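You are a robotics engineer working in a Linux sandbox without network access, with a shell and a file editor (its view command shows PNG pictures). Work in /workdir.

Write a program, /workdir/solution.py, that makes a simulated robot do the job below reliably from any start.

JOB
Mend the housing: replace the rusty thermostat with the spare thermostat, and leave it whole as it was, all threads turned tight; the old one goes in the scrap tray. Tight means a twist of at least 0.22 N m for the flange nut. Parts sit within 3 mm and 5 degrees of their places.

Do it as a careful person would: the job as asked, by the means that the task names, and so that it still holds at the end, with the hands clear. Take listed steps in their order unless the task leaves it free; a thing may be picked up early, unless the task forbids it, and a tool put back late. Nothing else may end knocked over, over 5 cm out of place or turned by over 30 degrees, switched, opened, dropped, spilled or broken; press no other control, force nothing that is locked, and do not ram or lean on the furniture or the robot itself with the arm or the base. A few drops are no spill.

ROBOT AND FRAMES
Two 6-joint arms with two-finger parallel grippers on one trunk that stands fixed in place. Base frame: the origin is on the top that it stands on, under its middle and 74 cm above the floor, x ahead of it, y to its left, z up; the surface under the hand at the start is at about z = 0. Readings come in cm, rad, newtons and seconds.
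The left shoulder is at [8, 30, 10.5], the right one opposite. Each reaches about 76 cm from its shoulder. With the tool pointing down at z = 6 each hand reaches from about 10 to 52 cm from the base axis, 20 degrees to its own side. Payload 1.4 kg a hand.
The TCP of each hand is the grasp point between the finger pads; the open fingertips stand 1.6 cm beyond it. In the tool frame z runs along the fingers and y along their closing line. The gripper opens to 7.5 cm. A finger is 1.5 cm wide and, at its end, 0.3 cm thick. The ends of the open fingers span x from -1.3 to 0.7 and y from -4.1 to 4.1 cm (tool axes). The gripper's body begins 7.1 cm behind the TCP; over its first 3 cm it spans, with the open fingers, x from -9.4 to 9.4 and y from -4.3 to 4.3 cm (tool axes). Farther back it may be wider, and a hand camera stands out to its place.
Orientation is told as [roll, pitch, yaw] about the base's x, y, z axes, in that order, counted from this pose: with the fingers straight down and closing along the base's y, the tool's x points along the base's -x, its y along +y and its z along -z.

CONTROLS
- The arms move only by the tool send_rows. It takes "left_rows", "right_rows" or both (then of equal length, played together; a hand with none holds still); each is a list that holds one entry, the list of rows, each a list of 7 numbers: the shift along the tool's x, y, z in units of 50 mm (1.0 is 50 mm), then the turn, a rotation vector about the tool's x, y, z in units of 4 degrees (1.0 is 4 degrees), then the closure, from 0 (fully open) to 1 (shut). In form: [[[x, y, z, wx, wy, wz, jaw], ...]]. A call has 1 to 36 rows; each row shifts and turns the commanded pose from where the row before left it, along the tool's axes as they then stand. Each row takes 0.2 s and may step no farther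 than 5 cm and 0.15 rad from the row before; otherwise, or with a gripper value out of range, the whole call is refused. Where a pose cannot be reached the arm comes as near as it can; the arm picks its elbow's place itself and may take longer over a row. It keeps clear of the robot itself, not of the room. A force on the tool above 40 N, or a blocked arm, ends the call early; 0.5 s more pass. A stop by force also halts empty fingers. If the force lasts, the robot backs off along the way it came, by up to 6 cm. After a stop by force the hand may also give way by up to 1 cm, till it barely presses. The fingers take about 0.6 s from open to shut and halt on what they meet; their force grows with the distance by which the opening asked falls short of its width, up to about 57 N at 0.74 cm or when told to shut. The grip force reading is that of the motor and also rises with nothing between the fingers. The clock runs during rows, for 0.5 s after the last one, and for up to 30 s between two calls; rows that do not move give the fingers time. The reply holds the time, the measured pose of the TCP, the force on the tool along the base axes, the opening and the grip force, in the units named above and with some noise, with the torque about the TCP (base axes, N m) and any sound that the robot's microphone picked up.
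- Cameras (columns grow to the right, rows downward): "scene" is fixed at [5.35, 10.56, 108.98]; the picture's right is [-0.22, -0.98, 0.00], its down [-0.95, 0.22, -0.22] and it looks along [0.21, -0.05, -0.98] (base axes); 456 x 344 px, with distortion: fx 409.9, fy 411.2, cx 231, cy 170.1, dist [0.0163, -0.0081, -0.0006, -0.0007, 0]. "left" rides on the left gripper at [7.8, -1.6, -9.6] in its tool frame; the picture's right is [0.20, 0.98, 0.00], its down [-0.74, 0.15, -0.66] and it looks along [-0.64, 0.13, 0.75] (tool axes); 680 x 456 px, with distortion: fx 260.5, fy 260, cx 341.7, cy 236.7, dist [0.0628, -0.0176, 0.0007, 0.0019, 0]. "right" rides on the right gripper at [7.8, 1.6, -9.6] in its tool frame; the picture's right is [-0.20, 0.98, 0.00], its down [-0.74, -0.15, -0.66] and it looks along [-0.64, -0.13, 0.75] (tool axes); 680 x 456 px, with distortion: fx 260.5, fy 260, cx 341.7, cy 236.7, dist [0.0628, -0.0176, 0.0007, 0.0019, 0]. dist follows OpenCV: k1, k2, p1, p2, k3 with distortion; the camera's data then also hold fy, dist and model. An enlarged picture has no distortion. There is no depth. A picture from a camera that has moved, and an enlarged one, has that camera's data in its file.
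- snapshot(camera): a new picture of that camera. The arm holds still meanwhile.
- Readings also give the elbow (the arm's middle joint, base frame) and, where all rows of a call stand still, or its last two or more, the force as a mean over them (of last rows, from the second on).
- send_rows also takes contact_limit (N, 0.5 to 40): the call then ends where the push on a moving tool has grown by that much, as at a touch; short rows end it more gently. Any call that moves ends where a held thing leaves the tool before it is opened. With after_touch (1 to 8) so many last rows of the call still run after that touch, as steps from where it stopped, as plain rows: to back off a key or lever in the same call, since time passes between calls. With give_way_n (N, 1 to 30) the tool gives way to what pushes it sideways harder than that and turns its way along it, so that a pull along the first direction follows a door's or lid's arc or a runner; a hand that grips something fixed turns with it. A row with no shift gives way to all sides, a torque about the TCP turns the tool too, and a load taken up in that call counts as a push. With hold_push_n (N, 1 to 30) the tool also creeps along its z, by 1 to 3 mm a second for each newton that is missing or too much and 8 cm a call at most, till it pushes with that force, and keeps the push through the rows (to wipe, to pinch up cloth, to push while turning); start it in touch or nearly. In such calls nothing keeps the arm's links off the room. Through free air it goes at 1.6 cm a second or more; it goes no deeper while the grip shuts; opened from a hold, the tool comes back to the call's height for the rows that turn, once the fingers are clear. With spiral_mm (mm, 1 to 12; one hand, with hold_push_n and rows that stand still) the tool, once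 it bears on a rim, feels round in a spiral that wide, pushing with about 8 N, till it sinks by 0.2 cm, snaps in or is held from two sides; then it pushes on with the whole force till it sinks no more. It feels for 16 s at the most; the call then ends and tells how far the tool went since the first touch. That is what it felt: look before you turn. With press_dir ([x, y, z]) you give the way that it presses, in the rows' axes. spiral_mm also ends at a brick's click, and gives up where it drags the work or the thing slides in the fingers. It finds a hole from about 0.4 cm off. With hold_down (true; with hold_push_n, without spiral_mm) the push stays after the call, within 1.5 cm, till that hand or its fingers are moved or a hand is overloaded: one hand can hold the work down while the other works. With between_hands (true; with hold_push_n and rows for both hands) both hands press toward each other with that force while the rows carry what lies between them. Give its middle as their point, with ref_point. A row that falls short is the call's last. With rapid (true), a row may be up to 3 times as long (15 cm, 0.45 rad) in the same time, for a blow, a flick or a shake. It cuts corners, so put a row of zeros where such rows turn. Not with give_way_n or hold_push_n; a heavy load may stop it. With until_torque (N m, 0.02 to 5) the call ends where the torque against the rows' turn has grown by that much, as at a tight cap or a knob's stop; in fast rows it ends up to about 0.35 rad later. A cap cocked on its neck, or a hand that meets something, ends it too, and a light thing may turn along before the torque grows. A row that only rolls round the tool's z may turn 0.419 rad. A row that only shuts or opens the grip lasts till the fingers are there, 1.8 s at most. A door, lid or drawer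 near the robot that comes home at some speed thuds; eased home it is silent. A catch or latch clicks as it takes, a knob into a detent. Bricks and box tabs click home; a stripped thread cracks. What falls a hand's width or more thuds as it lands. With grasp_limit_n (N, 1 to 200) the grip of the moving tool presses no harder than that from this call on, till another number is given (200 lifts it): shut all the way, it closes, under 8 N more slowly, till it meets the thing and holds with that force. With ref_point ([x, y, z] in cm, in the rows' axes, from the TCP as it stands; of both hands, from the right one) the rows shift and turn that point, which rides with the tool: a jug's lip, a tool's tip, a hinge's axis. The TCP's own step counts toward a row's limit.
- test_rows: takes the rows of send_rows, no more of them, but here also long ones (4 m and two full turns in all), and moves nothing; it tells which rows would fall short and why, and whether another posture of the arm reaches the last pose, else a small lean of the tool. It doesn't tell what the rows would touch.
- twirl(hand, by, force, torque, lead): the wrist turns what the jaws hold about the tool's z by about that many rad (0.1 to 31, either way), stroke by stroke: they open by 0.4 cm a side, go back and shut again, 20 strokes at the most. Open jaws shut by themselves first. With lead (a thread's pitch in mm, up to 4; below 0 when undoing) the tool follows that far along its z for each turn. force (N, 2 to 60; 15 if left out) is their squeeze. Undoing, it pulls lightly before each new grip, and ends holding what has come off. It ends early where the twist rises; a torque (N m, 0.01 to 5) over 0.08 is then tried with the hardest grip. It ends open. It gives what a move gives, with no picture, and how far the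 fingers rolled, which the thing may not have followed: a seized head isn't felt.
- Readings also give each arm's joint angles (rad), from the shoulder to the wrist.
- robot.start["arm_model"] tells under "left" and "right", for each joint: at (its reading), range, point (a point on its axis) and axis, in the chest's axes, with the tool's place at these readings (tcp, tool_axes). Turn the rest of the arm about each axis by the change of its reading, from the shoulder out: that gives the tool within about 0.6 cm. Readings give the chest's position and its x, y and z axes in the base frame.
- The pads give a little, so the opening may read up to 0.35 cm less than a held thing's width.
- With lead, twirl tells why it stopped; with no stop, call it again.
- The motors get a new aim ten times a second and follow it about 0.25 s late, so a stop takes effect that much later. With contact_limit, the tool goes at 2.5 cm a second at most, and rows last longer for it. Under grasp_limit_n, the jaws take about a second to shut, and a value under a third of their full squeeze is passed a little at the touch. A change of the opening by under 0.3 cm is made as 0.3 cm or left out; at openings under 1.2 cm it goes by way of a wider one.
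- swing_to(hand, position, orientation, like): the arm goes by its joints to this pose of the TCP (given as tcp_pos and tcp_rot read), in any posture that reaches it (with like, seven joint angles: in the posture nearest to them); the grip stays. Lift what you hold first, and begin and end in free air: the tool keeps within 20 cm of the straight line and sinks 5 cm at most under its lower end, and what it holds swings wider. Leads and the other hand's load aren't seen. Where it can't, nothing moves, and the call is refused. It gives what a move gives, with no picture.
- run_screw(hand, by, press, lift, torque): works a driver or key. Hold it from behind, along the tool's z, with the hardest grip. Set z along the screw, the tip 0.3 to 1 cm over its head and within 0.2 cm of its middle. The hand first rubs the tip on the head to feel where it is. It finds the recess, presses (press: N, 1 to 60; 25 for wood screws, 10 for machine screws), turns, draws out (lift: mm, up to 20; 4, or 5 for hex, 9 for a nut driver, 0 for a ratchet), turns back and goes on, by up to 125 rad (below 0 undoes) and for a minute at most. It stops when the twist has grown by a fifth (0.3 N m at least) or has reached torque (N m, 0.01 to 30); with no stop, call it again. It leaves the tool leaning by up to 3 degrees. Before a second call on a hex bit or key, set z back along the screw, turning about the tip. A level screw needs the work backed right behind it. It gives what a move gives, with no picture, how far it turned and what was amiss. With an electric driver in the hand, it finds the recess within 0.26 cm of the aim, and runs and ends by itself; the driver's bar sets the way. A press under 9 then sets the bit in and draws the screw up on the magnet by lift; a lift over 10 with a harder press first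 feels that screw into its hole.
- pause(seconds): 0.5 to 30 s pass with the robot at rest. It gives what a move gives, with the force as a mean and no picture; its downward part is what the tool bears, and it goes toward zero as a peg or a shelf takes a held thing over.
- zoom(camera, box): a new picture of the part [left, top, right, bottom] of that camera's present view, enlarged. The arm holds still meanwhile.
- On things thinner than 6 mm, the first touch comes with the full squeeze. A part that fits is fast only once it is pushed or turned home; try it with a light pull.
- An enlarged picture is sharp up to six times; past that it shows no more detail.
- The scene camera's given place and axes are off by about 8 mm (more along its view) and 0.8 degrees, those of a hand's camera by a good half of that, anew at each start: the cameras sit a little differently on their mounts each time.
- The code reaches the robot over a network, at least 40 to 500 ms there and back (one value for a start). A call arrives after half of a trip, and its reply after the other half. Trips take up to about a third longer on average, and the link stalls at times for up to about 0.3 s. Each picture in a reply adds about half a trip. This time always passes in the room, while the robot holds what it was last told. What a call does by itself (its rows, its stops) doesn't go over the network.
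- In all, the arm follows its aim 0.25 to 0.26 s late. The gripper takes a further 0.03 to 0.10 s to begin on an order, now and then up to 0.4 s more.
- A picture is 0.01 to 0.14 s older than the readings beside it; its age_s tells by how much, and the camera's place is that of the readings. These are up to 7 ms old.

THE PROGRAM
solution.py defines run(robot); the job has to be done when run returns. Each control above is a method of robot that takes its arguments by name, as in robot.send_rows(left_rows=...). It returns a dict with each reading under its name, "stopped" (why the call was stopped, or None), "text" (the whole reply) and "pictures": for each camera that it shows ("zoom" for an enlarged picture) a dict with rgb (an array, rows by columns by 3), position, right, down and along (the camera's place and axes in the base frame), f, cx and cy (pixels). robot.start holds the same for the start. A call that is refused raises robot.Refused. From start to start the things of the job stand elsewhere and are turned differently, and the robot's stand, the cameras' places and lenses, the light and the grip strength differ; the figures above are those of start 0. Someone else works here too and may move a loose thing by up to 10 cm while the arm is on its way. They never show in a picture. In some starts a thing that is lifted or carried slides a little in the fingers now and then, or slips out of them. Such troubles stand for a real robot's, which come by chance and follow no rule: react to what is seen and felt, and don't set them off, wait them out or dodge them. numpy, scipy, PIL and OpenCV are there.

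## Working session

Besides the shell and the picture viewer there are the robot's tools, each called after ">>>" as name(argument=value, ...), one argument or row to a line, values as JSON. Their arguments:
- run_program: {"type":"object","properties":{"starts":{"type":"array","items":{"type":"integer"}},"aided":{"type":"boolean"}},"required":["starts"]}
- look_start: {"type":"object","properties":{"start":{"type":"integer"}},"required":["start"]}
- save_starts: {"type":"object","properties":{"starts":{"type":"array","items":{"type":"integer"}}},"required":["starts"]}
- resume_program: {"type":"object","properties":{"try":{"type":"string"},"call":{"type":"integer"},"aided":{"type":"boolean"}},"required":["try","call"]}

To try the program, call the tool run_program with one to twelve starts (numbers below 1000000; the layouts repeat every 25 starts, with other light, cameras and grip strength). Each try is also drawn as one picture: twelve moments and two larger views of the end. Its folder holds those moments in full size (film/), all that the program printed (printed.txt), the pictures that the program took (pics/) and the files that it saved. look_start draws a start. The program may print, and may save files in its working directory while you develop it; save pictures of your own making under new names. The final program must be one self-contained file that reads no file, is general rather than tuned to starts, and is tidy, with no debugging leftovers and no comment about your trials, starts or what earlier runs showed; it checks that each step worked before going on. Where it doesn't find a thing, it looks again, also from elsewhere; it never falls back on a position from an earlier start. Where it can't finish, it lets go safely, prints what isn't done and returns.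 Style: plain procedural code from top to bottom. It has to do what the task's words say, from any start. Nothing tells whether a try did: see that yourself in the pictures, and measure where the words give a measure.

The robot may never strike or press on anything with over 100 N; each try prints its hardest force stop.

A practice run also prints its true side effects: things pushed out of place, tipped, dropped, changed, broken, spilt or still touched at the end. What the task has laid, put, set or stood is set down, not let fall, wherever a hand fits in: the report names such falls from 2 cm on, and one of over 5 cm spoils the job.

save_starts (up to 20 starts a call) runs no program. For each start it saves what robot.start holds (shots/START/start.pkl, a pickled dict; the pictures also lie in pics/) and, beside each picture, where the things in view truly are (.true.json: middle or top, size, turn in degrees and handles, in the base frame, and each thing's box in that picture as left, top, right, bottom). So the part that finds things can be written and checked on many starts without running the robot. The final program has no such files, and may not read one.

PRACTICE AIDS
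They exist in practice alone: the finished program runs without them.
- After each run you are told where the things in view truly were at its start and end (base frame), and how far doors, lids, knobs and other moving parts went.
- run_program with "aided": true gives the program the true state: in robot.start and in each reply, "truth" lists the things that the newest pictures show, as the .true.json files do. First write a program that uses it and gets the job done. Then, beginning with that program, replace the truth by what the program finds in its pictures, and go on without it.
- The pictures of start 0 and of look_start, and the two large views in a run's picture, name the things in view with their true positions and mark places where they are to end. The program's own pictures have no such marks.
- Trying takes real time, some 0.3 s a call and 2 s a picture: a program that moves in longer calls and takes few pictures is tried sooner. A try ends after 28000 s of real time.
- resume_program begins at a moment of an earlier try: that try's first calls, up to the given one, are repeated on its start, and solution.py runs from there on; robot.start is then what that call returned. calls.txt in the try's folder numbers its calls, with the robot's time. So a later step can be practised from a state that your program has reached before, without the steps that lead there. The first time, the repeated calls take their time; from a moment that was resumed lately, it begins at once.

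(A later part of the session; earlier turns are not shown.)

>>> run_program(
  starts=[1003,1012,1015,1019],
)

```text
start 1003: the program ran to its end; ended at 904 s after 488 calls; force stops 0; side effects: none; picture: runs/026_start1003/film.png
truly, at the start (base frame, cm): spare thermostat middle [14.8, -3.4, 2.5], turned 93.0 degrees; green gasket middle [34.0, -16.0, 6.8], turned -90.0 degrees; outlet elbow middle [35.1, -16.0, 10.9], turned -90.0 degrees; flange nut middle [34.0, -20.3, 8.2], turned -90.0 degrees; scrap top [27.6, 22.2, 0.4], turned -72.0 degrees; scrap tray middle [27.6, 22.2, 1.1], turned -72.0 degrees; gasket rest middle [26.0, -36.0, 0.6], turned -90.0 degrees; bench spanner middle [49.9, -5.1, 1.4], turned -74.0 degrees; spanner rest middle [49.9, -5.1, 0.6], turned -74.0 degrees; thermostat holder middle [29.0, 2.0, 1.7], turned -90.0 degrees; leaflet middle [68.6, -8.9, 13.3], turned -87.0 degrees
truly, at the end (base frame, cm): spare thermostat middle [14.8, -3.4, 2.5], turned 93.0 degrees; green gasket middle [34.0, -16.0, 6.8], turned -89.0 degrees; outlet elbow middle [22.6, -15.9, 2.5], turned -175.0 degrees; flange nut middle [23.8, -4.5, 0.4], turned -71.0 degrees; flange nut middle [35.0, -30.7, 0.4], turned -28.0 degrees; rusty thermostat middle [34.1, -16.0, 6.0], turned -92.0 degrees; scrap top [27.6, 22.2, 0.4], turned -72.0 degrees; gasket rest middle [26.0, -36.0, 0.6], turned -90.0 degrees; scrap tray middle [27.6, 22.2, 1.1], turned -72.0 degrees; thermostat holder middle [29.0, 2.0, 1.7], turned -90.0 degrees; bench spanner middle [49.9, -5.1, 1.4], turned -74.0 degrees; spanner rest middle [49.9, -5.1, 0.6], turned -74.0 degrees
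212 t402 Trying: DROP right nut [  1.04 -14.66  10.27] yaw 2.0 tilt 0.3
215 t407 Trying again: dropped
407 t781 Trying: DROP left nut [-10.06  11.54   8.6 ] yaw 79.3 tilt 0.2
410 t785 Trying again: dropped
476 t877 Trying: DROP elbow [-3.92  1.07 11.97] yaw -0.1 tilt 1.3
479 t882 Trying again: dropped
486 t888 Stopping: the elbow or its place is out of reach. Not done: take off the elbow; lay the gasket on its rest; put the old thermostat in the tray; fit the spare thermostat; fit the gasket; fit the elbow; fit and tighten the left nut; fit and tighten the right nut; check that both nuts have stayed tight.

start 1012: the program ran to its end; ended at 980 s after 698 calls; force stops 0; side effects: none; picture: runs/026_start1012/film.png
truly, at the start (base frame, cm): spare thermostat middle [19.6, -6.7, 2.5], turned -113.0 degrees; green gasket middle [34.0, -11.0, 6.8], turned -90.0 degrees; outlet elbow middle [35.1, -11.0, 10.9], turned -90.0 degrees; flange nut middle [34.0, -6.7, 8.2], turned -90.0 degrees; flange nut middle [34.0, -15.3, 8.2], turned -90.0 degrees; scrap top [28.0, 20.3, 0.4], turned -106.0 degrees; gasket rest middle [26.0, -31.0, 0.6], turned -90.0 degrees; scrap tray middle [28.0, 20.3, 1.1], turned -106.0 degrees; spanner rest middle [42.4, 10.3, 0.6], turned -71.0 degrees; bench spanner middle [42.4, 10.3, 1.4], turned -71.0 degrees; thermostat holder middle [29.0, 7.0, 1.7], turned -90.0 degrees; leaflet middle [66.4, -4.7, 13.3], turned -82.0 degrees
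truly, at the end (base frame, cm): spare thermostat middle [19.6, -6.7, 2.5], turned -113.0 degrees; green gasket middle [32.3, -17.4, 4.3], turned -68.0 degrees; outlet elbow middle [18.8, -19.8, 4.0], turned -109.0 degrees; flange nut middle [14.6, 14.8, 0.4], turned 8.0 degrees; flange nut middle [13.4, -0.2, 0.4], turned -130.0 degrees; rusty thermostat middle [34.0, -11.0, 6.0], turned -90.0 degrees; scrap top [28.0, 20.3, 0.4], turned -106.0 degrees; gasket rest middle [26.0, -31.0, 0.6], turned -90.0 degrees; scrap tray middle [28.0, 20.3, 1.1], turned -106.0 degrees; thermostat holder middle [29.0, 7.0, 1.7], turned -90.0 degrees; spanner rest middle [42.4, 10.3, 0.6], turned -71.0 degrees; bench spanner middle [42.4, 10.3, 1.4], turned -71.0 degrees
207 t330 Trying: DROP right nut [-0.78 -9.32 10.08] yaw -8.8 tilt 0.4
210 t333 Trying again: dropped
242 t369 Trying again: the fingers don't get round the right nut
462 t709 Trying: DROP left nut [-4.78  8.   10.19] yaw 102.4 tilt 0.4
465 t712 Trying again: dropped
515 t778 Trying again: the left nut didn't stay where it was put
587 t852 Trying: DROP elbow [-14.63  -6.94   9.83] yaw 39.6 tilt 0.4
590 t856 Trying again: dropped
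686 t959 Trying: DROP gasket [-0.65 -6.78 11.41] yaw -0.3 tilt 0.6
689 t962 Trying again: dropped
696 t967 Stopping: the gasket or its place is out of reach. Not done: lay the gasket on its rest; put the old thermostat in the tray; fit the spare thermostat; fit the gasket; fit the elbow; fit and tighten the left nut; fit and tighten the right nut; check that both nuts have stayed tight.

start 1015: the program ran to its end; ended at 1136 s after 696 calls; force stops 0; side effects: none; picture: runs/026_start1015/film.png
truly, at the start (base frame, cm): spare thermostat middle [20.9, -5.8, 2.5], turned -22.0 degrees; green gasket middle [34.0, -1.0, 6.8], turned -90.0 degrees; outlet elbow middle [35.1, -1.0, 10.9], turned -90.0 degrees; flange nut middle [34.0, 3.3, 8.2], turned -90.0 degrees; flange nut middle [34.0, -5.3, 8.2], turned -90.0 degrees; scrap top [30.6, 37.4, 0.4], turned -110.0 degrees; bench spanner middle [44.5, 25.3, 1.4], turned -97.0 degrees; spanner rest middle [44.5, 25.3, 0.6], turned -97.0 degrees; scrap tray middle [30.6, 37.4, 1.1], turned -110.0 degrees; thermostat holder middle [29.0, 17.0, 1.7], turned -90.0 degrees; gasket rest middle [26.0, -21.0, 0.6], turned -90.0 degrees; leaflet middle [66.2, 5.7, 13.3], turned -94.0 degrees
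truly, at the end (base frame, cm): spare thermostat middle [20.9, -5.8, 2.5], turned -23.0 degrees; green gasket middle [24.9, -1.6, 2.0], turned -96.0 degrees; outlet elbow middle [19.6, 24.8, 4.0], turned -152.0 degrees; flange nut middle [18.2, 16.9, 0.4], turned -144.0 degrees; flange nut middle [33.4, -15.4, 0.4], turned -2.0 degrees; rusty thermostat middle [34.0, -1.0, 6.0], turned -90.0 degrees; scrap top [30.6, 37.4, 0.4], turned -110.0 degrees; scrap tray middle [30.6, 37.4, 1.1], turned -110.0 degrees; gasket rest middle [26.0, -21.0, 0.6], turned -90.0 degrees; thermostat holder middle [29.0, 17.0, 1.7], turned -90.0 degrees; bench spanner middle [44.5, 25.3, 1.4], turned -97.0 degrees; spanner rest middle [44.5, 25.3, 0.6], turned -97.0 degrees
67 t97 Trying again: the fingers don't get round the right nut
224 t403 Trying: DROP right nut [ -0.69 -14.28   8.67] yaw 27.7 tilt 0.2
227 t407 Trying again: dropped
423 t765 Trying: DROP left nut [-13.58  15.33   6.52] yaw 5.1 tilt 0.4
426 t768 Trying again: dropped
531 t890 Trying again: the gasket doesn't stay on the housing
534 t899 Trying: DROP elbow [-13.1    6.77   7.49] yaw 14.3 tilt 0.0
537 t903 Trying again: dropped
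568 t953 Trying again: the place for the elbow is taken
597 t995 Trying again: the elbow didn't stay where it was put
672 t1109 Trying: DROP gasket [-8.68 -0.61 12.08] yaw -20.7 tilt 0.0
675 t1113 Trying again: dropped
682 t1121 Stopping: the gasket or its place is out of reach. Not done: lay the gasket on its rest; put the old thermostat in the tray; fit the spare thermostat; fit the gasket; fit the elbow; fit and tighten the left nut; fit and tighten the right nut; check that both nuts have stayed tight.

start 1019: the program ran to its end; ended at 988 s after 659 calls; force stops 0; side effects: none; picture: runs/026_start1019/film.png
truly, at the start (base frame, cm): spare thermostat middle [19.3, 4.7, 2.5], turned 87.0 degrees; green gasket middle [34.0, -6.0, 6.8], turned -90.0 degrees; outlet elbow middle [35.1, -6.0, 10.9], turned -90.0 degrees; flange nut middle [34.0, -1.7, 8.2], turned -90.0 degrees; flange nut middle [34.0, -10.3, 8.2], turned -90.0 degrees; scrap tray middle [31.0, 25.0, 1.1], turned -96.0 degrees; bench spanner middle [43.1, 19.5, 1.4], turned -101.0 degrees; spanner rest middle [43.1, 19.5, 0.6], turned -101.0 degrees; gasket rest middle [26.0, -26.0, 0.6], turned -90.0 degrees; thermostat holder middle [29.0, 12.0, 1.7], turned -90.0 degrees; leaflet middle [62.8, -14.5, 13.3], turned -75.0 degrees
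truly, at the end (base frame, cm): spare thermostat middle [19.3, 4.7, 2.5], turned 87.0 degrees; green gasket middle [29.9, -21.4, 0.9], turned -90.0 degrees; outlet elbow middle [19.8, -8.3, 4.0], turned -96.0 degrees; flange nut middle [34.4, 7.2, 0.4], turned -50.0 degrees; flange nut middle [18.3, -18.6, 0.4], turned -94.0 degrees; rusty thermostat middle [34.0, -6.0, 6.0], turned -90.0 degrees; scrap tray middle [31.0, 25.0, 1.1], turned -96.0 degrees; gasket rest middle [26.0, -26.0, 0.6], turned -90.0 degrees; bench spanner middle [43.1, 19.5, 1.4], turned -101.0 degrees; spanner rest middle [43.1, 19.5, 0.6], turned -101.0 degrees; thermostat holder middle [29.0, 12.0, 1.7], turned -90.0 degrees; leaflet middle [62.8, -14.5, 13.3], turned -75.0 degrees
218 t361 Trying: DROP right nut [-0.66 -9.76  8.92] yaw -4.8 tilt 0.0
221 t364 Trying again: dropped
254 t406 Trying again: the fingers don't get round the right nut
501 t786 Trying: DROP left nut [ 0.71 13.13  8.55] yaw 159.8 tilt 2.2
504 t790 Trying again: dropped
580 t885 Trying: DROP elbow [-11.11  -0.89  11.83] yaw -0.0 tilt 0.5
583 t888 Trying again: dropped
647 t967 Trying: DROP gasket [ -4.09 -15.43  11.81] yaw -0.1 tilt 0.5
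650 t971 Trying again: dropped
657 t976 Stopping: the gasket or its place is out of reach. Not done: lay the gasket on its rest; put the old thermostat in the tray; fit the spare thermostat; fit the gasket; fit the elbow; fit and tighten the left nut; fit and tighten the right nut; check that both nuts have stayed tight.
```

```bash
cd /workdir; ls; wc -l src/*.py; ls runs | tail -20; cat mk.sh; cat xdrop.py
```

```text
__pycache__
keep
mk.sh
old
pics
runs
shots
solution.py
src
start0
t1.py
t10.py
t11.py
t12.py
t13.py
t14.py
t15.py
t16.py
t2.py
t3.py
t4.py
t4b.py
t5.py
t6.py
t7.py
t8.py
t9.py
tools
v
x1.py
x2.py
x3.py
x4.py
x5.py
x6.py
x7.py
xdrop.py
  122 src/a_geo.py
   87 src/b_models.py
  191 src/c_fit.py
  403 src/d_arm.py
   97 src/e_see.py
  218 src/f_spot.py
  419 src/g_carry.py
  223 src/h_nut.py
  119 src/y_main.py
 1879 total
022_start115
022_start119
023_start100
024_start19
025_start125
025_start126
025_start127
025_start128
025_start129
025_start130
025_start131
025_start132
025_start133
025_start134
025_start135
025_start136
026_start1003
026_start1012
026_start1015
026_start1019
#!/bin/bash
cd /workdir; cat src/[a-y]_*.py tools/dev.py "$@" > solution.py; python3 -m py_compile solution.py

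# ---- dev only: let go once in every carry, to practise the recovery
_D = dict(step=None, busy=False); DROP_SHARE = 1.; SKIP = ()
@wrapped
def stand_up(old, name):
    _D['busy'] = True
    try: return old(name)
    finally: _D['busy'] = False
@wrapped
def travel(old, hand, target, *a):
    load = load_of(hand)
    if load and not _D['busy'] and _N.get('dropped') != _N['step'] and _N['step'] not in SKIP:
        _N['dropped'] = _N['step']
        rng = np.random.default_rng(int(abs(hand['mount'][0, 3]) * 1e6) + _N['step'])
        if rng.random() < DROP_SHARE:
            path = clear_way(hand, target); k = max(1, int(len(path) * rng.uniform(.15, .95)))
            follow(hand, path[:k]); print('Trying: DROP', load, rel(pose_of(load)))
            set_jaws(hand, min(hand['width'] + 1.5, 7.5)); link['robot'].pause(seconds=.5); _N['call'] += 1; set_jaws(hand, 0)
            raise Mishap('dropped')
    return old(hand, target, *a)
```

```bash
cd /workdir; cat src/a_geo.py src/b_models.py src/c_fit.py
```

```text
"""Replace the thermostat of a bolted housing with two arms and their hand cameras.

Lengths are in cm. Poses are 4 x 4 matrices. Things are found by fitting the edges of
simple solid models to pictures; the housing serves as the landmark from which the
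true pose of each hand is measured.
"""
import cv2
import numpy as np
from scipy.spatial import ConvexHull
from scipy.spatial.transform import Rotation

inv = np.linalg.inv
norm = np.linalg.norm
EYE = np.eye(4)
UP = np.array([0., 0., 1.])
TOOL_DOWN = np.diag([-1., 1., -1.])


# ---------------------------------------------------------------- poses

def frame(place=(0, 0, 0), axes=None, yaw=0.):
    pose = np.eye(4)
    pose[:3, :3] = Rotation.from_euler('z', yaw, degrees=True).as_matrix() if axes is None else axes
    pose[:3, 3] = place
    return pose


def twist(x):
    return frame(x[:3], Rotation.from_rotvec(x[3:]).as_matrix())


def untwist(pose):
    return np.r_[pose[:3, 3], Rotation.from_matrix(pose[:3, :3]).as_rotvec()]


def apply(pose, points):
    return np.asarray(points, float) @ pose[:3, :3].T + pose[:3, 3]


def spread(x, y, z, rx, ry, rz):
    """Standard deviations of a pose, given in cm and degrees."""
    return np.maximum(np.r_[x, y, z, np.radians([rx, ry, rz])], 1e-4)


def wrap(angle, period=360.):
    return (angle + period / 2) % period - period / 2


def heading(vector):
    return float(np.degrees(np.arctan2(vector[1], vector[0])))


def level(angle):
    """The level unit vector with this heading."""
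    return np.array([np.cos(np.radians(angle)), np.sin(np.radians(angle)), 0.])


def yaw_of(pose):
    return heading(pose[:3, 0])


def tilt_of(pose):
    return float(np.degrees(np.arccos(np.clip(pose[2, 2], -1, 1))))


# ---------------------------------------------------------------- solids

def lathe(profile, x=0., y=0., sides=32, phase=0.):
    a = np.radians(phase) + np.arange(sides) * 2 * np.pi / sides
    return np.vstack([np.c_[x + r * np.cos(a), y + r * np.sin(a), np.full(sides, z)] for r, z in profile])


def prism(polygon, z0, z1):
    return np.array([[x, y, z] for z in (z0, z1) for x, y in polygon], float)


def block(x0, x1, y0, y1, z0, z1):
    return prism([(x0, y0), (x1, y0), (x1, y1), (x0, y1)], z0, z1)


def hoop(x, z, lean, radius):
    """A circle round (x, 0, z) whose axis leans from z toward x."""
    axes = Rotation.from_euler('y', lean, degrees=True).as_matrix()
    return apply(frame((x, 0, z), axes), lathe([(radius, 0)], sides=24))


def solid(points, colour, show='all'):
    """A convex solid. show: 'all' edges, its 'outline' only, or 'none' (it only hides others)."""
    hull = ConvexHull(points)
    planes = hull.equations
    edges = np.array([[*np.delete(hull.simplices[i], k), i, j]
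                      for i, others in enumerate(hull.neighbors) for k, j in enumerate(others)
                      if j > i and planes[i, :3] @ planes[j, :3] < 1 - 1e-6])
    faces = planes[edges[:, 2:]]
    middle = (points.max(0) + points.min(0)) / 2
    return dict(points=points, edges=edges[:, :2], faces=faces, colour=colour, show=show,
                sharp=((faces[:, 0, :3] * faces[:, 1, :3]).sum(1) < .88) & (show == 'all'),
                planes=np.unique(planes.round(6), axis=0), middle=middle,
                radius=norm(points - middle, axis=1).max() + .1)


def circle(radius, z, facing=1):
    """A round edge that hides nothing, such as the rim of a hole, seen from above (1) or below (-1)."""
    index = np.arange(32)
    return dict(points=lathe([(radius, z + .01 * facing)]), edges=np.c_[index, np.roll(index, 1)],
                faces=np.tile([0, 0, facing, -z * facing], (32, 2, 1)), sharp=np.ones(32, bool),
                show='all', planes=None, colour=None)


def entry(body, origin, rays, grow=0.):
    """At which multiple of each ray it enters the solid; infinite where it misses."""
    depth = np.full(len(rays), np.inf)
    to = body['middle'] - origin
    near = np.flatnonzero(to @ to - (rays @ to) ** 2 / (rays * rays).sum(1) < body['radius'] ** 2)
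    if len(near):
        normals = body['planes'][:, :3]
        slope = rays[near] @ normals.T
        slope[np.abs(slope) < 1e-9] = 1e-9
        t = -(normals @ origin + body['planes'][:, 3] - grow) / slope
        first, last = np.where(slope < 0, t, -np.inf).max(1), np.where(slope > 0, t, np.inf).min(1)
        depth[near] = np.where((first < last) & (last > 0), first, np.inf)
    return depth


# ---------------------------------------------------------------- the things of the job

STUD_Y = 4.3            # the two studs, either side of the housing's axis
DECK_Z = 6.6            # top of the housing
STUD_TOP = 8.9
GASKET_THICK = .3
FLANGE_THICK = .9
NUT_SEAT = DECK_Z + GASKET_THICK + FLANGE_THICK
THERMOSTAT_SEAT = 3.47
REST_TOP = 1.2
TRAY_FLOOR = .4
CLUTTER_HEIGHT = 3.8    # the holder and the tools on the bench are lower
NUTS = ('right nut', 'left nut')
TIP = 1.6               # fingertips beyond the TCP


def flange(thick, colour):
    """The lozenge shape that gasket and elbow share."""
    bodies = [solid(lathe([(3.4, 0), (3.4, thick)]), colour)]
    for side in (1, -1):
        web = [(x * s, y * side) for x, y in ((2.27, 2.43), (1.06, 4.6)) for s in (1, -1)]
        bodies.append(solid(lathe([(1.25, 0), (1.25, thick)], 0, side * STUD_Y, 24), colour))
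        bodies.append(solid(prism(web, 0, thick), colour))
    return bodies


def housing_model():
    bodies = [solid(block(-5.98, 5.98, -7.99, 7.99, 0, .76), 'blue'),
              solid(lathe([(3.4, .7), (3.4, DECK_Z)]), 'dark', 'outline'),
              solid(np.vstack([hoop(x, 3.2, 90, 1.3) for x in (3, 7.5)]), 'dark')]
    for x, y, phase in ((4.8, 6.8, 22), (4.8, -6.8, 56), (-4.8, 6.8, 4), (-4.8, -6.8, 38)):
        bodies.append(solid(lathe([(.73, .8), (.73, 1.28)], x, y, 6, phase), 'steel'))
    for side in (1, -1):
        ear = [(x * s, y * side) for x, y in ((2.27, 2.43), (.85, 5.0), (.01, 5.4)) for s in (1, -1)]
        bodies.append(solid(prism(ear, .7, DECK_Z), 'dark', 'none'))
        bodies.append(solid(lathe([(.39, DECK_Z), (.39, 8.65), (.3, STUD_TOP)], 0, side * STUD_Y, 20), 'steel'))
    return bodies


def elbow_model():
    bodies = flange(FLANGE_THICK, 'steel')
    bodies.append(solid(lathe([(2.7, .8), (2.7, 2.6), (2.5, 3.3), (1.7, 4.0)]), 'steel'))
    path = [(0, 3.8, 0), (0, 4.07, 0), (.11, 4.59, 24), (.43, 5.02, 48), (.89, 5.29, 72.5), (5.09, 6.61, 72.5)]
    for a, b in zip(path, path[1:]):
        bodies.append(solid(np.vstack([hoop(*a, 1.5), hoop(*b, 1.5)]), 'steel', 'outline'))
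    bodies.append(solid(np.vstack([hoop(4.71, 6.49, 72.5, 1.66), hoop(*path[-1], 1.66)]), 'steel'))
    return bodies


def thermostat_model(metal, boss):
    """It stands on its foot; the bridge that it is held by runs along x."""
    return [solid(lathe([(1.73, 3), (1.5, 3.29)]), boss, 'none'), circle(1.76, 3), circle(1.51, 3.29),
            solid(np.vstack([block(-2.07, 2.07, -.5, .5, 3.03, 3.04), block(-.91, .91, -.5, .5, 4.86, 4.87)]), metal),
            solid(lathe([(.31, 4.87), (.31, 4.97)], sides=16), boss, 'outline'),
            solid(lathe([(2.7, 2.85), (2.7, 3)]), metal, 'outline'),
            solid(lathe([(1.3, 0), (1.3, 3)]), metal, 'none'),
            solid(lathe([(1.58, .61), (1.58, .76)]), metal, 'outline')]


def surface_points(model):
    """Points about half a centimetre apart on the edges of a model."""
    points = np.vstack([np.linspace(a, b, int(norm(b - a) / .5) + 2) for body in model
                        for a, b in body['points'][body['edges']]])
    return points[np.unique((points / .3).round(), axis=0, return_index=True)[1]]


def finger_model(width):
    tip = [(.7, 0, TIP), (.7, .266, TIP), (-.563, .2, TIP), (-.563, 0, TIP)]
    knee = [(.66, 0, -1.155), (.7, .744, -1.155), (-2.655, .5, -1.155), (-2.655, 0, -1.155)]
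    root = [(.66, .3, -5.4), (.737, 2.475, -5.4), (-6.99, 2.116, -5.4), (-6.99, .407, -5.4)]
    return [solid((np.array(piece) + [0, width / 2 + .02, 0]) * [1, side, 1], 'dark', 'outline')
            for side in (1, -1) for piece in (tip + knee, knee + root)]


HOUSING = housing_model()
ELBOW = elbow_model()
GASKET = flange(GASKET_THICK, 'green') + [solid(block(-5.4, 5.4, -1.085, 1.085, 0, GASKET_THICK), 'green'),
                                          circle(2.4, GASKET_THICK)]
REST = [solid(block(-2.5, 2.5, y, y + 1, 0, REST_TOP), 'wood') for y in (-3.4, 2.4)]
REST += [solid(block(-.8, .8, -2.4, 2.4, 0, .3), 'wood')]
TRAY = [solid(np.vstack([lathe([(.52, 0), (.6, 2.15)], x, y, 12) for x in (-5.89, 5.89) for y in (-4.4, 4.4)]),
              'red', 'outline')]
NUT = [solid(lathe([(.85, 0), (.85, .15)], sides=24), 'brass'),
       solid(lathe([(.752, .1), (.752, .78)], sides=6), 'brass'), circle(.44, .78), circle(.49, 0, facing=-1)]
PALM = [solid(block(-9.4, 1.2, -7, 7, -9, TIP - 6.9), 'dark', 'none')]


# ---------------------------------------------------------------- fitting models to pictures

def camera_pose(picture):
    return frame(picture['position'], np.c_[picture['right'], picture['down'], picture['along']])


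def project(view, points):
    return points[..., :2] / points[..., 2:] * view['f'] + [view['cx'], view['cy']]


def sample(image, pixels):
    shape = pixels.shape[:-1]
    flat = pixels.reshape(len(pixels), -1, 2).astype('f4')
    values = cv2.remap(image, flat, None, cv2.INTER_LINEAR, borderMode=cv2.BORDER_REPLICATE)
    return values.reshape(shape + image.shape[2:])


def edge_maps(view):
    """Colour gradients and, for eight edge directions, the nearest edge pixel."""
    if 'gradient' not in view:
        image = cv2.GaussianBlur(np.sqrt(view['rgb'].astype('f4') / 255), (0, 0), 1.)
        gx, gy = cv2.Sobel(image, -1, 1, 0) / 8, cv2.Sobel(image, -1, 0, 1) / 8
        floor = max(.006, 3.2 * float(np.median(np.abs(gx).max(2))))
        edges = cv2.Canny((gx * 1e4).astype('i2'), (gy * 1e4).astype('i2'), floor * 1e4, floor * 1.6e4,
                          L2gradient=True) > 0
        angle = np.degrees(np.arctan2(2 * (gx * gy).sum(2), (gx * gx - gy * gy).sum(2))) / 2
        nearest = np.full((8, *edges.shape, 2), -1e3, 'f4')
        for k in range(8):
            chosen = edges & (np.abs(wrap(angle - 22.5 * k, 180)) < 19)
            if chosen.any():
                labels = cv2.distanceTransformWithLabels((~chosen).astype('u1'), cv2.DIST_L2, 3,
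                                                         labelType=cv2.DIST_LABEL_PIXEL)[1]
                nearest[k] = np.argwhere(chosen)[:, ::-1][labels - 1]
        view.update(gradient=np.dstack([gx, gy]), nearest=nearest, floor=floor)
    return view


def outline(view, parts, others=(), gap=5.):
    """Points on the visible edges of the parts, and the edges' directions, in the camera's frame.

    parts and others are lists of (model, pose in the camera's frame); others only hide.
    """
    rows = [np.zeros((0, 8))]
    for i, (model, pose) in enumerate(parts):
        eye = np.r_[inv(pose)[:3, 3], 1]
        for j, body in enumerate(model):
            if body['show'] == 'none':
                continue
            front = body['faces'] @ eye > 0
            ends = apply(pose, body['points'])[body['edges']]
            ends = ends[((front[:, 0] != front[:, 1]) | front[:, 0] & body['sharp']) & (ends[..., 2] > 1).all(1)]
            if len(ends):
                length = norm(np.diff(project(view, ends), axis=1)[:, 0], axis=1)
                total = np.cumsum(length)
                at = np.arange(gap / 2, total[-1], gap)
                k = np.searchsorted(total, at)
                along = ends[k, 1] - ends[k, 0]
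                share = .03 + .94 * (total[k] - at) / length[k]
                rows.append(np.c_[ends[k, 0] + along * share[:, None], along, np.tile([i, j], (len(k), 1))])
    rows = np.vstack(rows)
    pixels = project(view, rows[:, :3])
    rows = rows[(pixels > 4).all(1) & (pixels < np.array(view['rgb'].shape[1::-1]) - 5).all(1)]
    for i, (model, pose) in enumerate([*parts, *others]):
        eye = inv(pose)[:3, 3]
        for j, body in enumerate(model):
            if body['planes'] is None:
                continue
            rays = rows[:, :3] @ pose[:3, :3]
            hidden = entry(body, eye, rays, -.004) < 1
            own = rows[:, 6] == i
            close = np.flatnonzero(own & ~hidden & (norm(eye + rays - body['middle'], axis=1) < body['radius']))
            hidden[close] = (np.c_[eye + rays[close], np.ones(len(close))] @ body['planes'].T).max(1) < .004
            rows = rows[~hidden | own & (rows[:, 7] == j)]
    return rows[:, :3], rows[:, 3:6]


def edge_normals(view, points, directions):
    along = project(view, points + 1e-3 * directions) - project(view, points)
    return np.c_[-along[:, 1], along[:, 0]] / (norm(along, axis=1)[:, None] + 1e-12)


def edge_offsets(view, pixels, normals, reach):
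    """How far along each normal the picture's edge lies, and how clear it is (0 to 1)."""
    steps = np.arange(-reach - .5, reach + .6, .5)
    tangents = np.c_[normals[:, 1], -normals[:, 0]]
    line = pixels[:, None] + normals[:, None] * steps[None, :, None]
    slope = np.mean([np.concatenate([sample(view['gradient'][..., c:c + 3], line + k * tangents[:, None])
                                     for c in (0, 3)], 2) for k in (-1.5, 0, 1.5)], 0)
    across, along = (norm(slope[..., :3] * d[:, None, :1] + slope[..., 3:] * d[:, None, 1:], axis=2)
                     for d in (normals, tangents))
    middle = across[:, 1:-1]
    peak = (middle >= across[:, :-2]) & (middle > across[:, 2:]) & (middle > 2 * along[:, 1:-1])
    merit = (peak & (middle > view['floor'])) * np.minimum(middle, .05) ** .7
    merit = merit * np.exp(-1.6 * (steps[1:-1] / reach) ** 2)
    i, k = np.arange(len(pixels)), merit.argmax(1) + 1
    bend = np.minimum(across[i, k - 1] - 2 * across[i, k] + across[i, k + 1], -1e-9)
    offsets = steps[k] + np.clip(.25 * (across[i, k - 1] - across[i, k + 1]) / bend, -.5, .5)
    return offsets, (merit.max(1) > 0) * np.minimum(across[i, k] / .025, 1)


def edge_samples(shots, pose, count):
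    """For each shot: its view, the camera from the group's frame, and edge points and normals."""
    found = []
    for view, camera, parts, others in shots:
        seen = inv(camera) @ pose
        points, directions = outline(edge_maps(view), [(m, seen @ p) for m, p in parts],
                                     [(m, inv(camera) @ p) for m, p in others], 4.)
        keep = np.linspace(0, len(points) - 1, min(len(points), count // len(shots))).astype(int)
        if len(keep):
            found.append((view, seen, apply(inv(seen), points[keep]),
                          edge_normals(view, points[keep], directions[keep])))
    return found


def pixel_slopes(view, seen, moved, normals):
    """Pixels of group points, and how they shift along the normals with the group's twist."""
    points = apply(seen, moved)
    points[..., 2] = np.maximum(points[..., 2], 1)
    depth = points[..., 2:]
    away = -(normals * points[..., :2]).sum(-1, keepdims=True) / depth
    slope = np.concatenate([np.broadcast_to(normals, moved[..., :2].shape), away], -1) * view['f'] / depth
    slope = slope @ seen[:3, :3]
    return project(view, points), np.concatenate([slope, np.cross(moved, slope)], -1)


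def search(shots, pose, sigma, starts):
    """Slide many random guesses onto the nearest edges; return the best few distinct twists."""
    samples = edge_samples(shots, pose, 260)
    count = sum(len(points) for _, _, points, _ in samples)
    if count < 12:
        return [np.zeros(6)]
    x = np.random.default_rng(0).normal(size=(starts, 6)) * sigma * np.linspace(0, 1.5, starts)[:, None] ** .5
    span = np.sqrt(np.mean(np.concatenate([
        ((pixel_slopes(view, seen, points, normals)[1] * sigma) ** 2).sum(1)
        for view, seen, points, normals in samples])))
    for reach in np.geomspace(np.clip(span / 2, 3, 25), 1.5, 14):
        turns = Rotation.from_rotvec(x[:, 3:]).as_matrix()
        matrix, vector, merit = np.diag(sigma ** -2.)[None], -x / sigma ** 2, 0
        for view, seen, points, normals in samples:
            pixels, slopes = pixel_slopes(view, seen, points @ turns.transpose(0, 2, 1) + x[:, None, :3], normals)
            at = np.clip(pixels.round().astype(int), 0, np.array(view['rgb'].shape[1::-1]) - 1)
            bins = np.round(np.degrees(np.arctan2(normals[:, 1], normals[:, 0])) / 22.5).astype(int) % 8
            miss = view['nearest'][bins[None], at[..., 1], at[..., 0]] - pixels
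            weight = 1 / (1 + (miss ** 2).sum(2) / reach ** 2 / 2) ** 2
            weighted = slopes.transpose(0, 2, 1) * (weight * 150 / count / reach ** 2)[:, None]
            matrix = matrix + weighted @ slopes
            vector = vector + (weighted @ (miss * normals).sum(2)[..., None])[..., 0]
            merit = merit + weight.sum(1) / count
        x = x + np.linalg.solve(matrix, vector[..., None])[..., 0]
    order = np.argsort(-merit + .003 * ((x / sigma) ** 2).sum(1))
    best = [order[0]]
    for k in order[1:]:
        if len(best) < 3 and merit[k] > .85 * merit[best[0]] and norm((x[best] - x[k]) / sigma, axis=1).min() > .5:
            best.append(k)
    return x[best]


def refine(shots, pose, sigma, x):
    """Fit to a fraction of a pixel; return the twist and the share of the edges that match."""
    match = 0.
    for reach in (4., 2.5, 2.):
        samples = edge_samples(shots, pose @ twist(x), 1200)
        if sum(len(points) for _, _, points, _ in samples) < 12:
            return x, 0.
        slopes, offsets, clear = [], [], []
        for view, seen, points, normals in samples:
            pixels, slope = pixel_slopes(view, seen, points, normals)
            offset, weight = edge_offsets(view, pixels, normals, reach)
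            slopes.append(slope), offsets.append(offset), clear.append(weight)
        slopes, offsets, clear = map(np.concatenate, (slopes, offsets, clear))
        step = np.zeros(6)
        for _ in range(4):
            miss = offsets - slopes @ step
            weighted = slopes.T * (clear / (1 + (3 * miss / reach) ** 2) * .3)
            step = np.linalg.solve(weighted @ slopes + np.diag(sigma ** -2.), weighted @ offsets - x / sigma ** 2)
        x = untwist(twist(x) @ twist(step))
        match = float(np.mean((clear > 0) * (.5 + .5 * clear) * np.exp(-(miss / 1.3) ** 2)))
    return x, match


def fit(shots, pose, sigma, starts=60):
    """Fit the pose of a rigid group of parts, and tell how well it matches (0 to 1).

    Each shot is (view, camera pose, parts, others): the parts' poses are in the group's frame,
    all other poses in one common frame. sigma is the doubt about the pose in its own axes.
    """
    results = [refine(shots, pose, sigma, x) for x in search(shots, pose, sigma, starts)]
    x, match = max(results, key=lambda r: r[1] - .002 * ((r[0] / sigma) ** 2).sum())
    return pose @ twist(x), match
```

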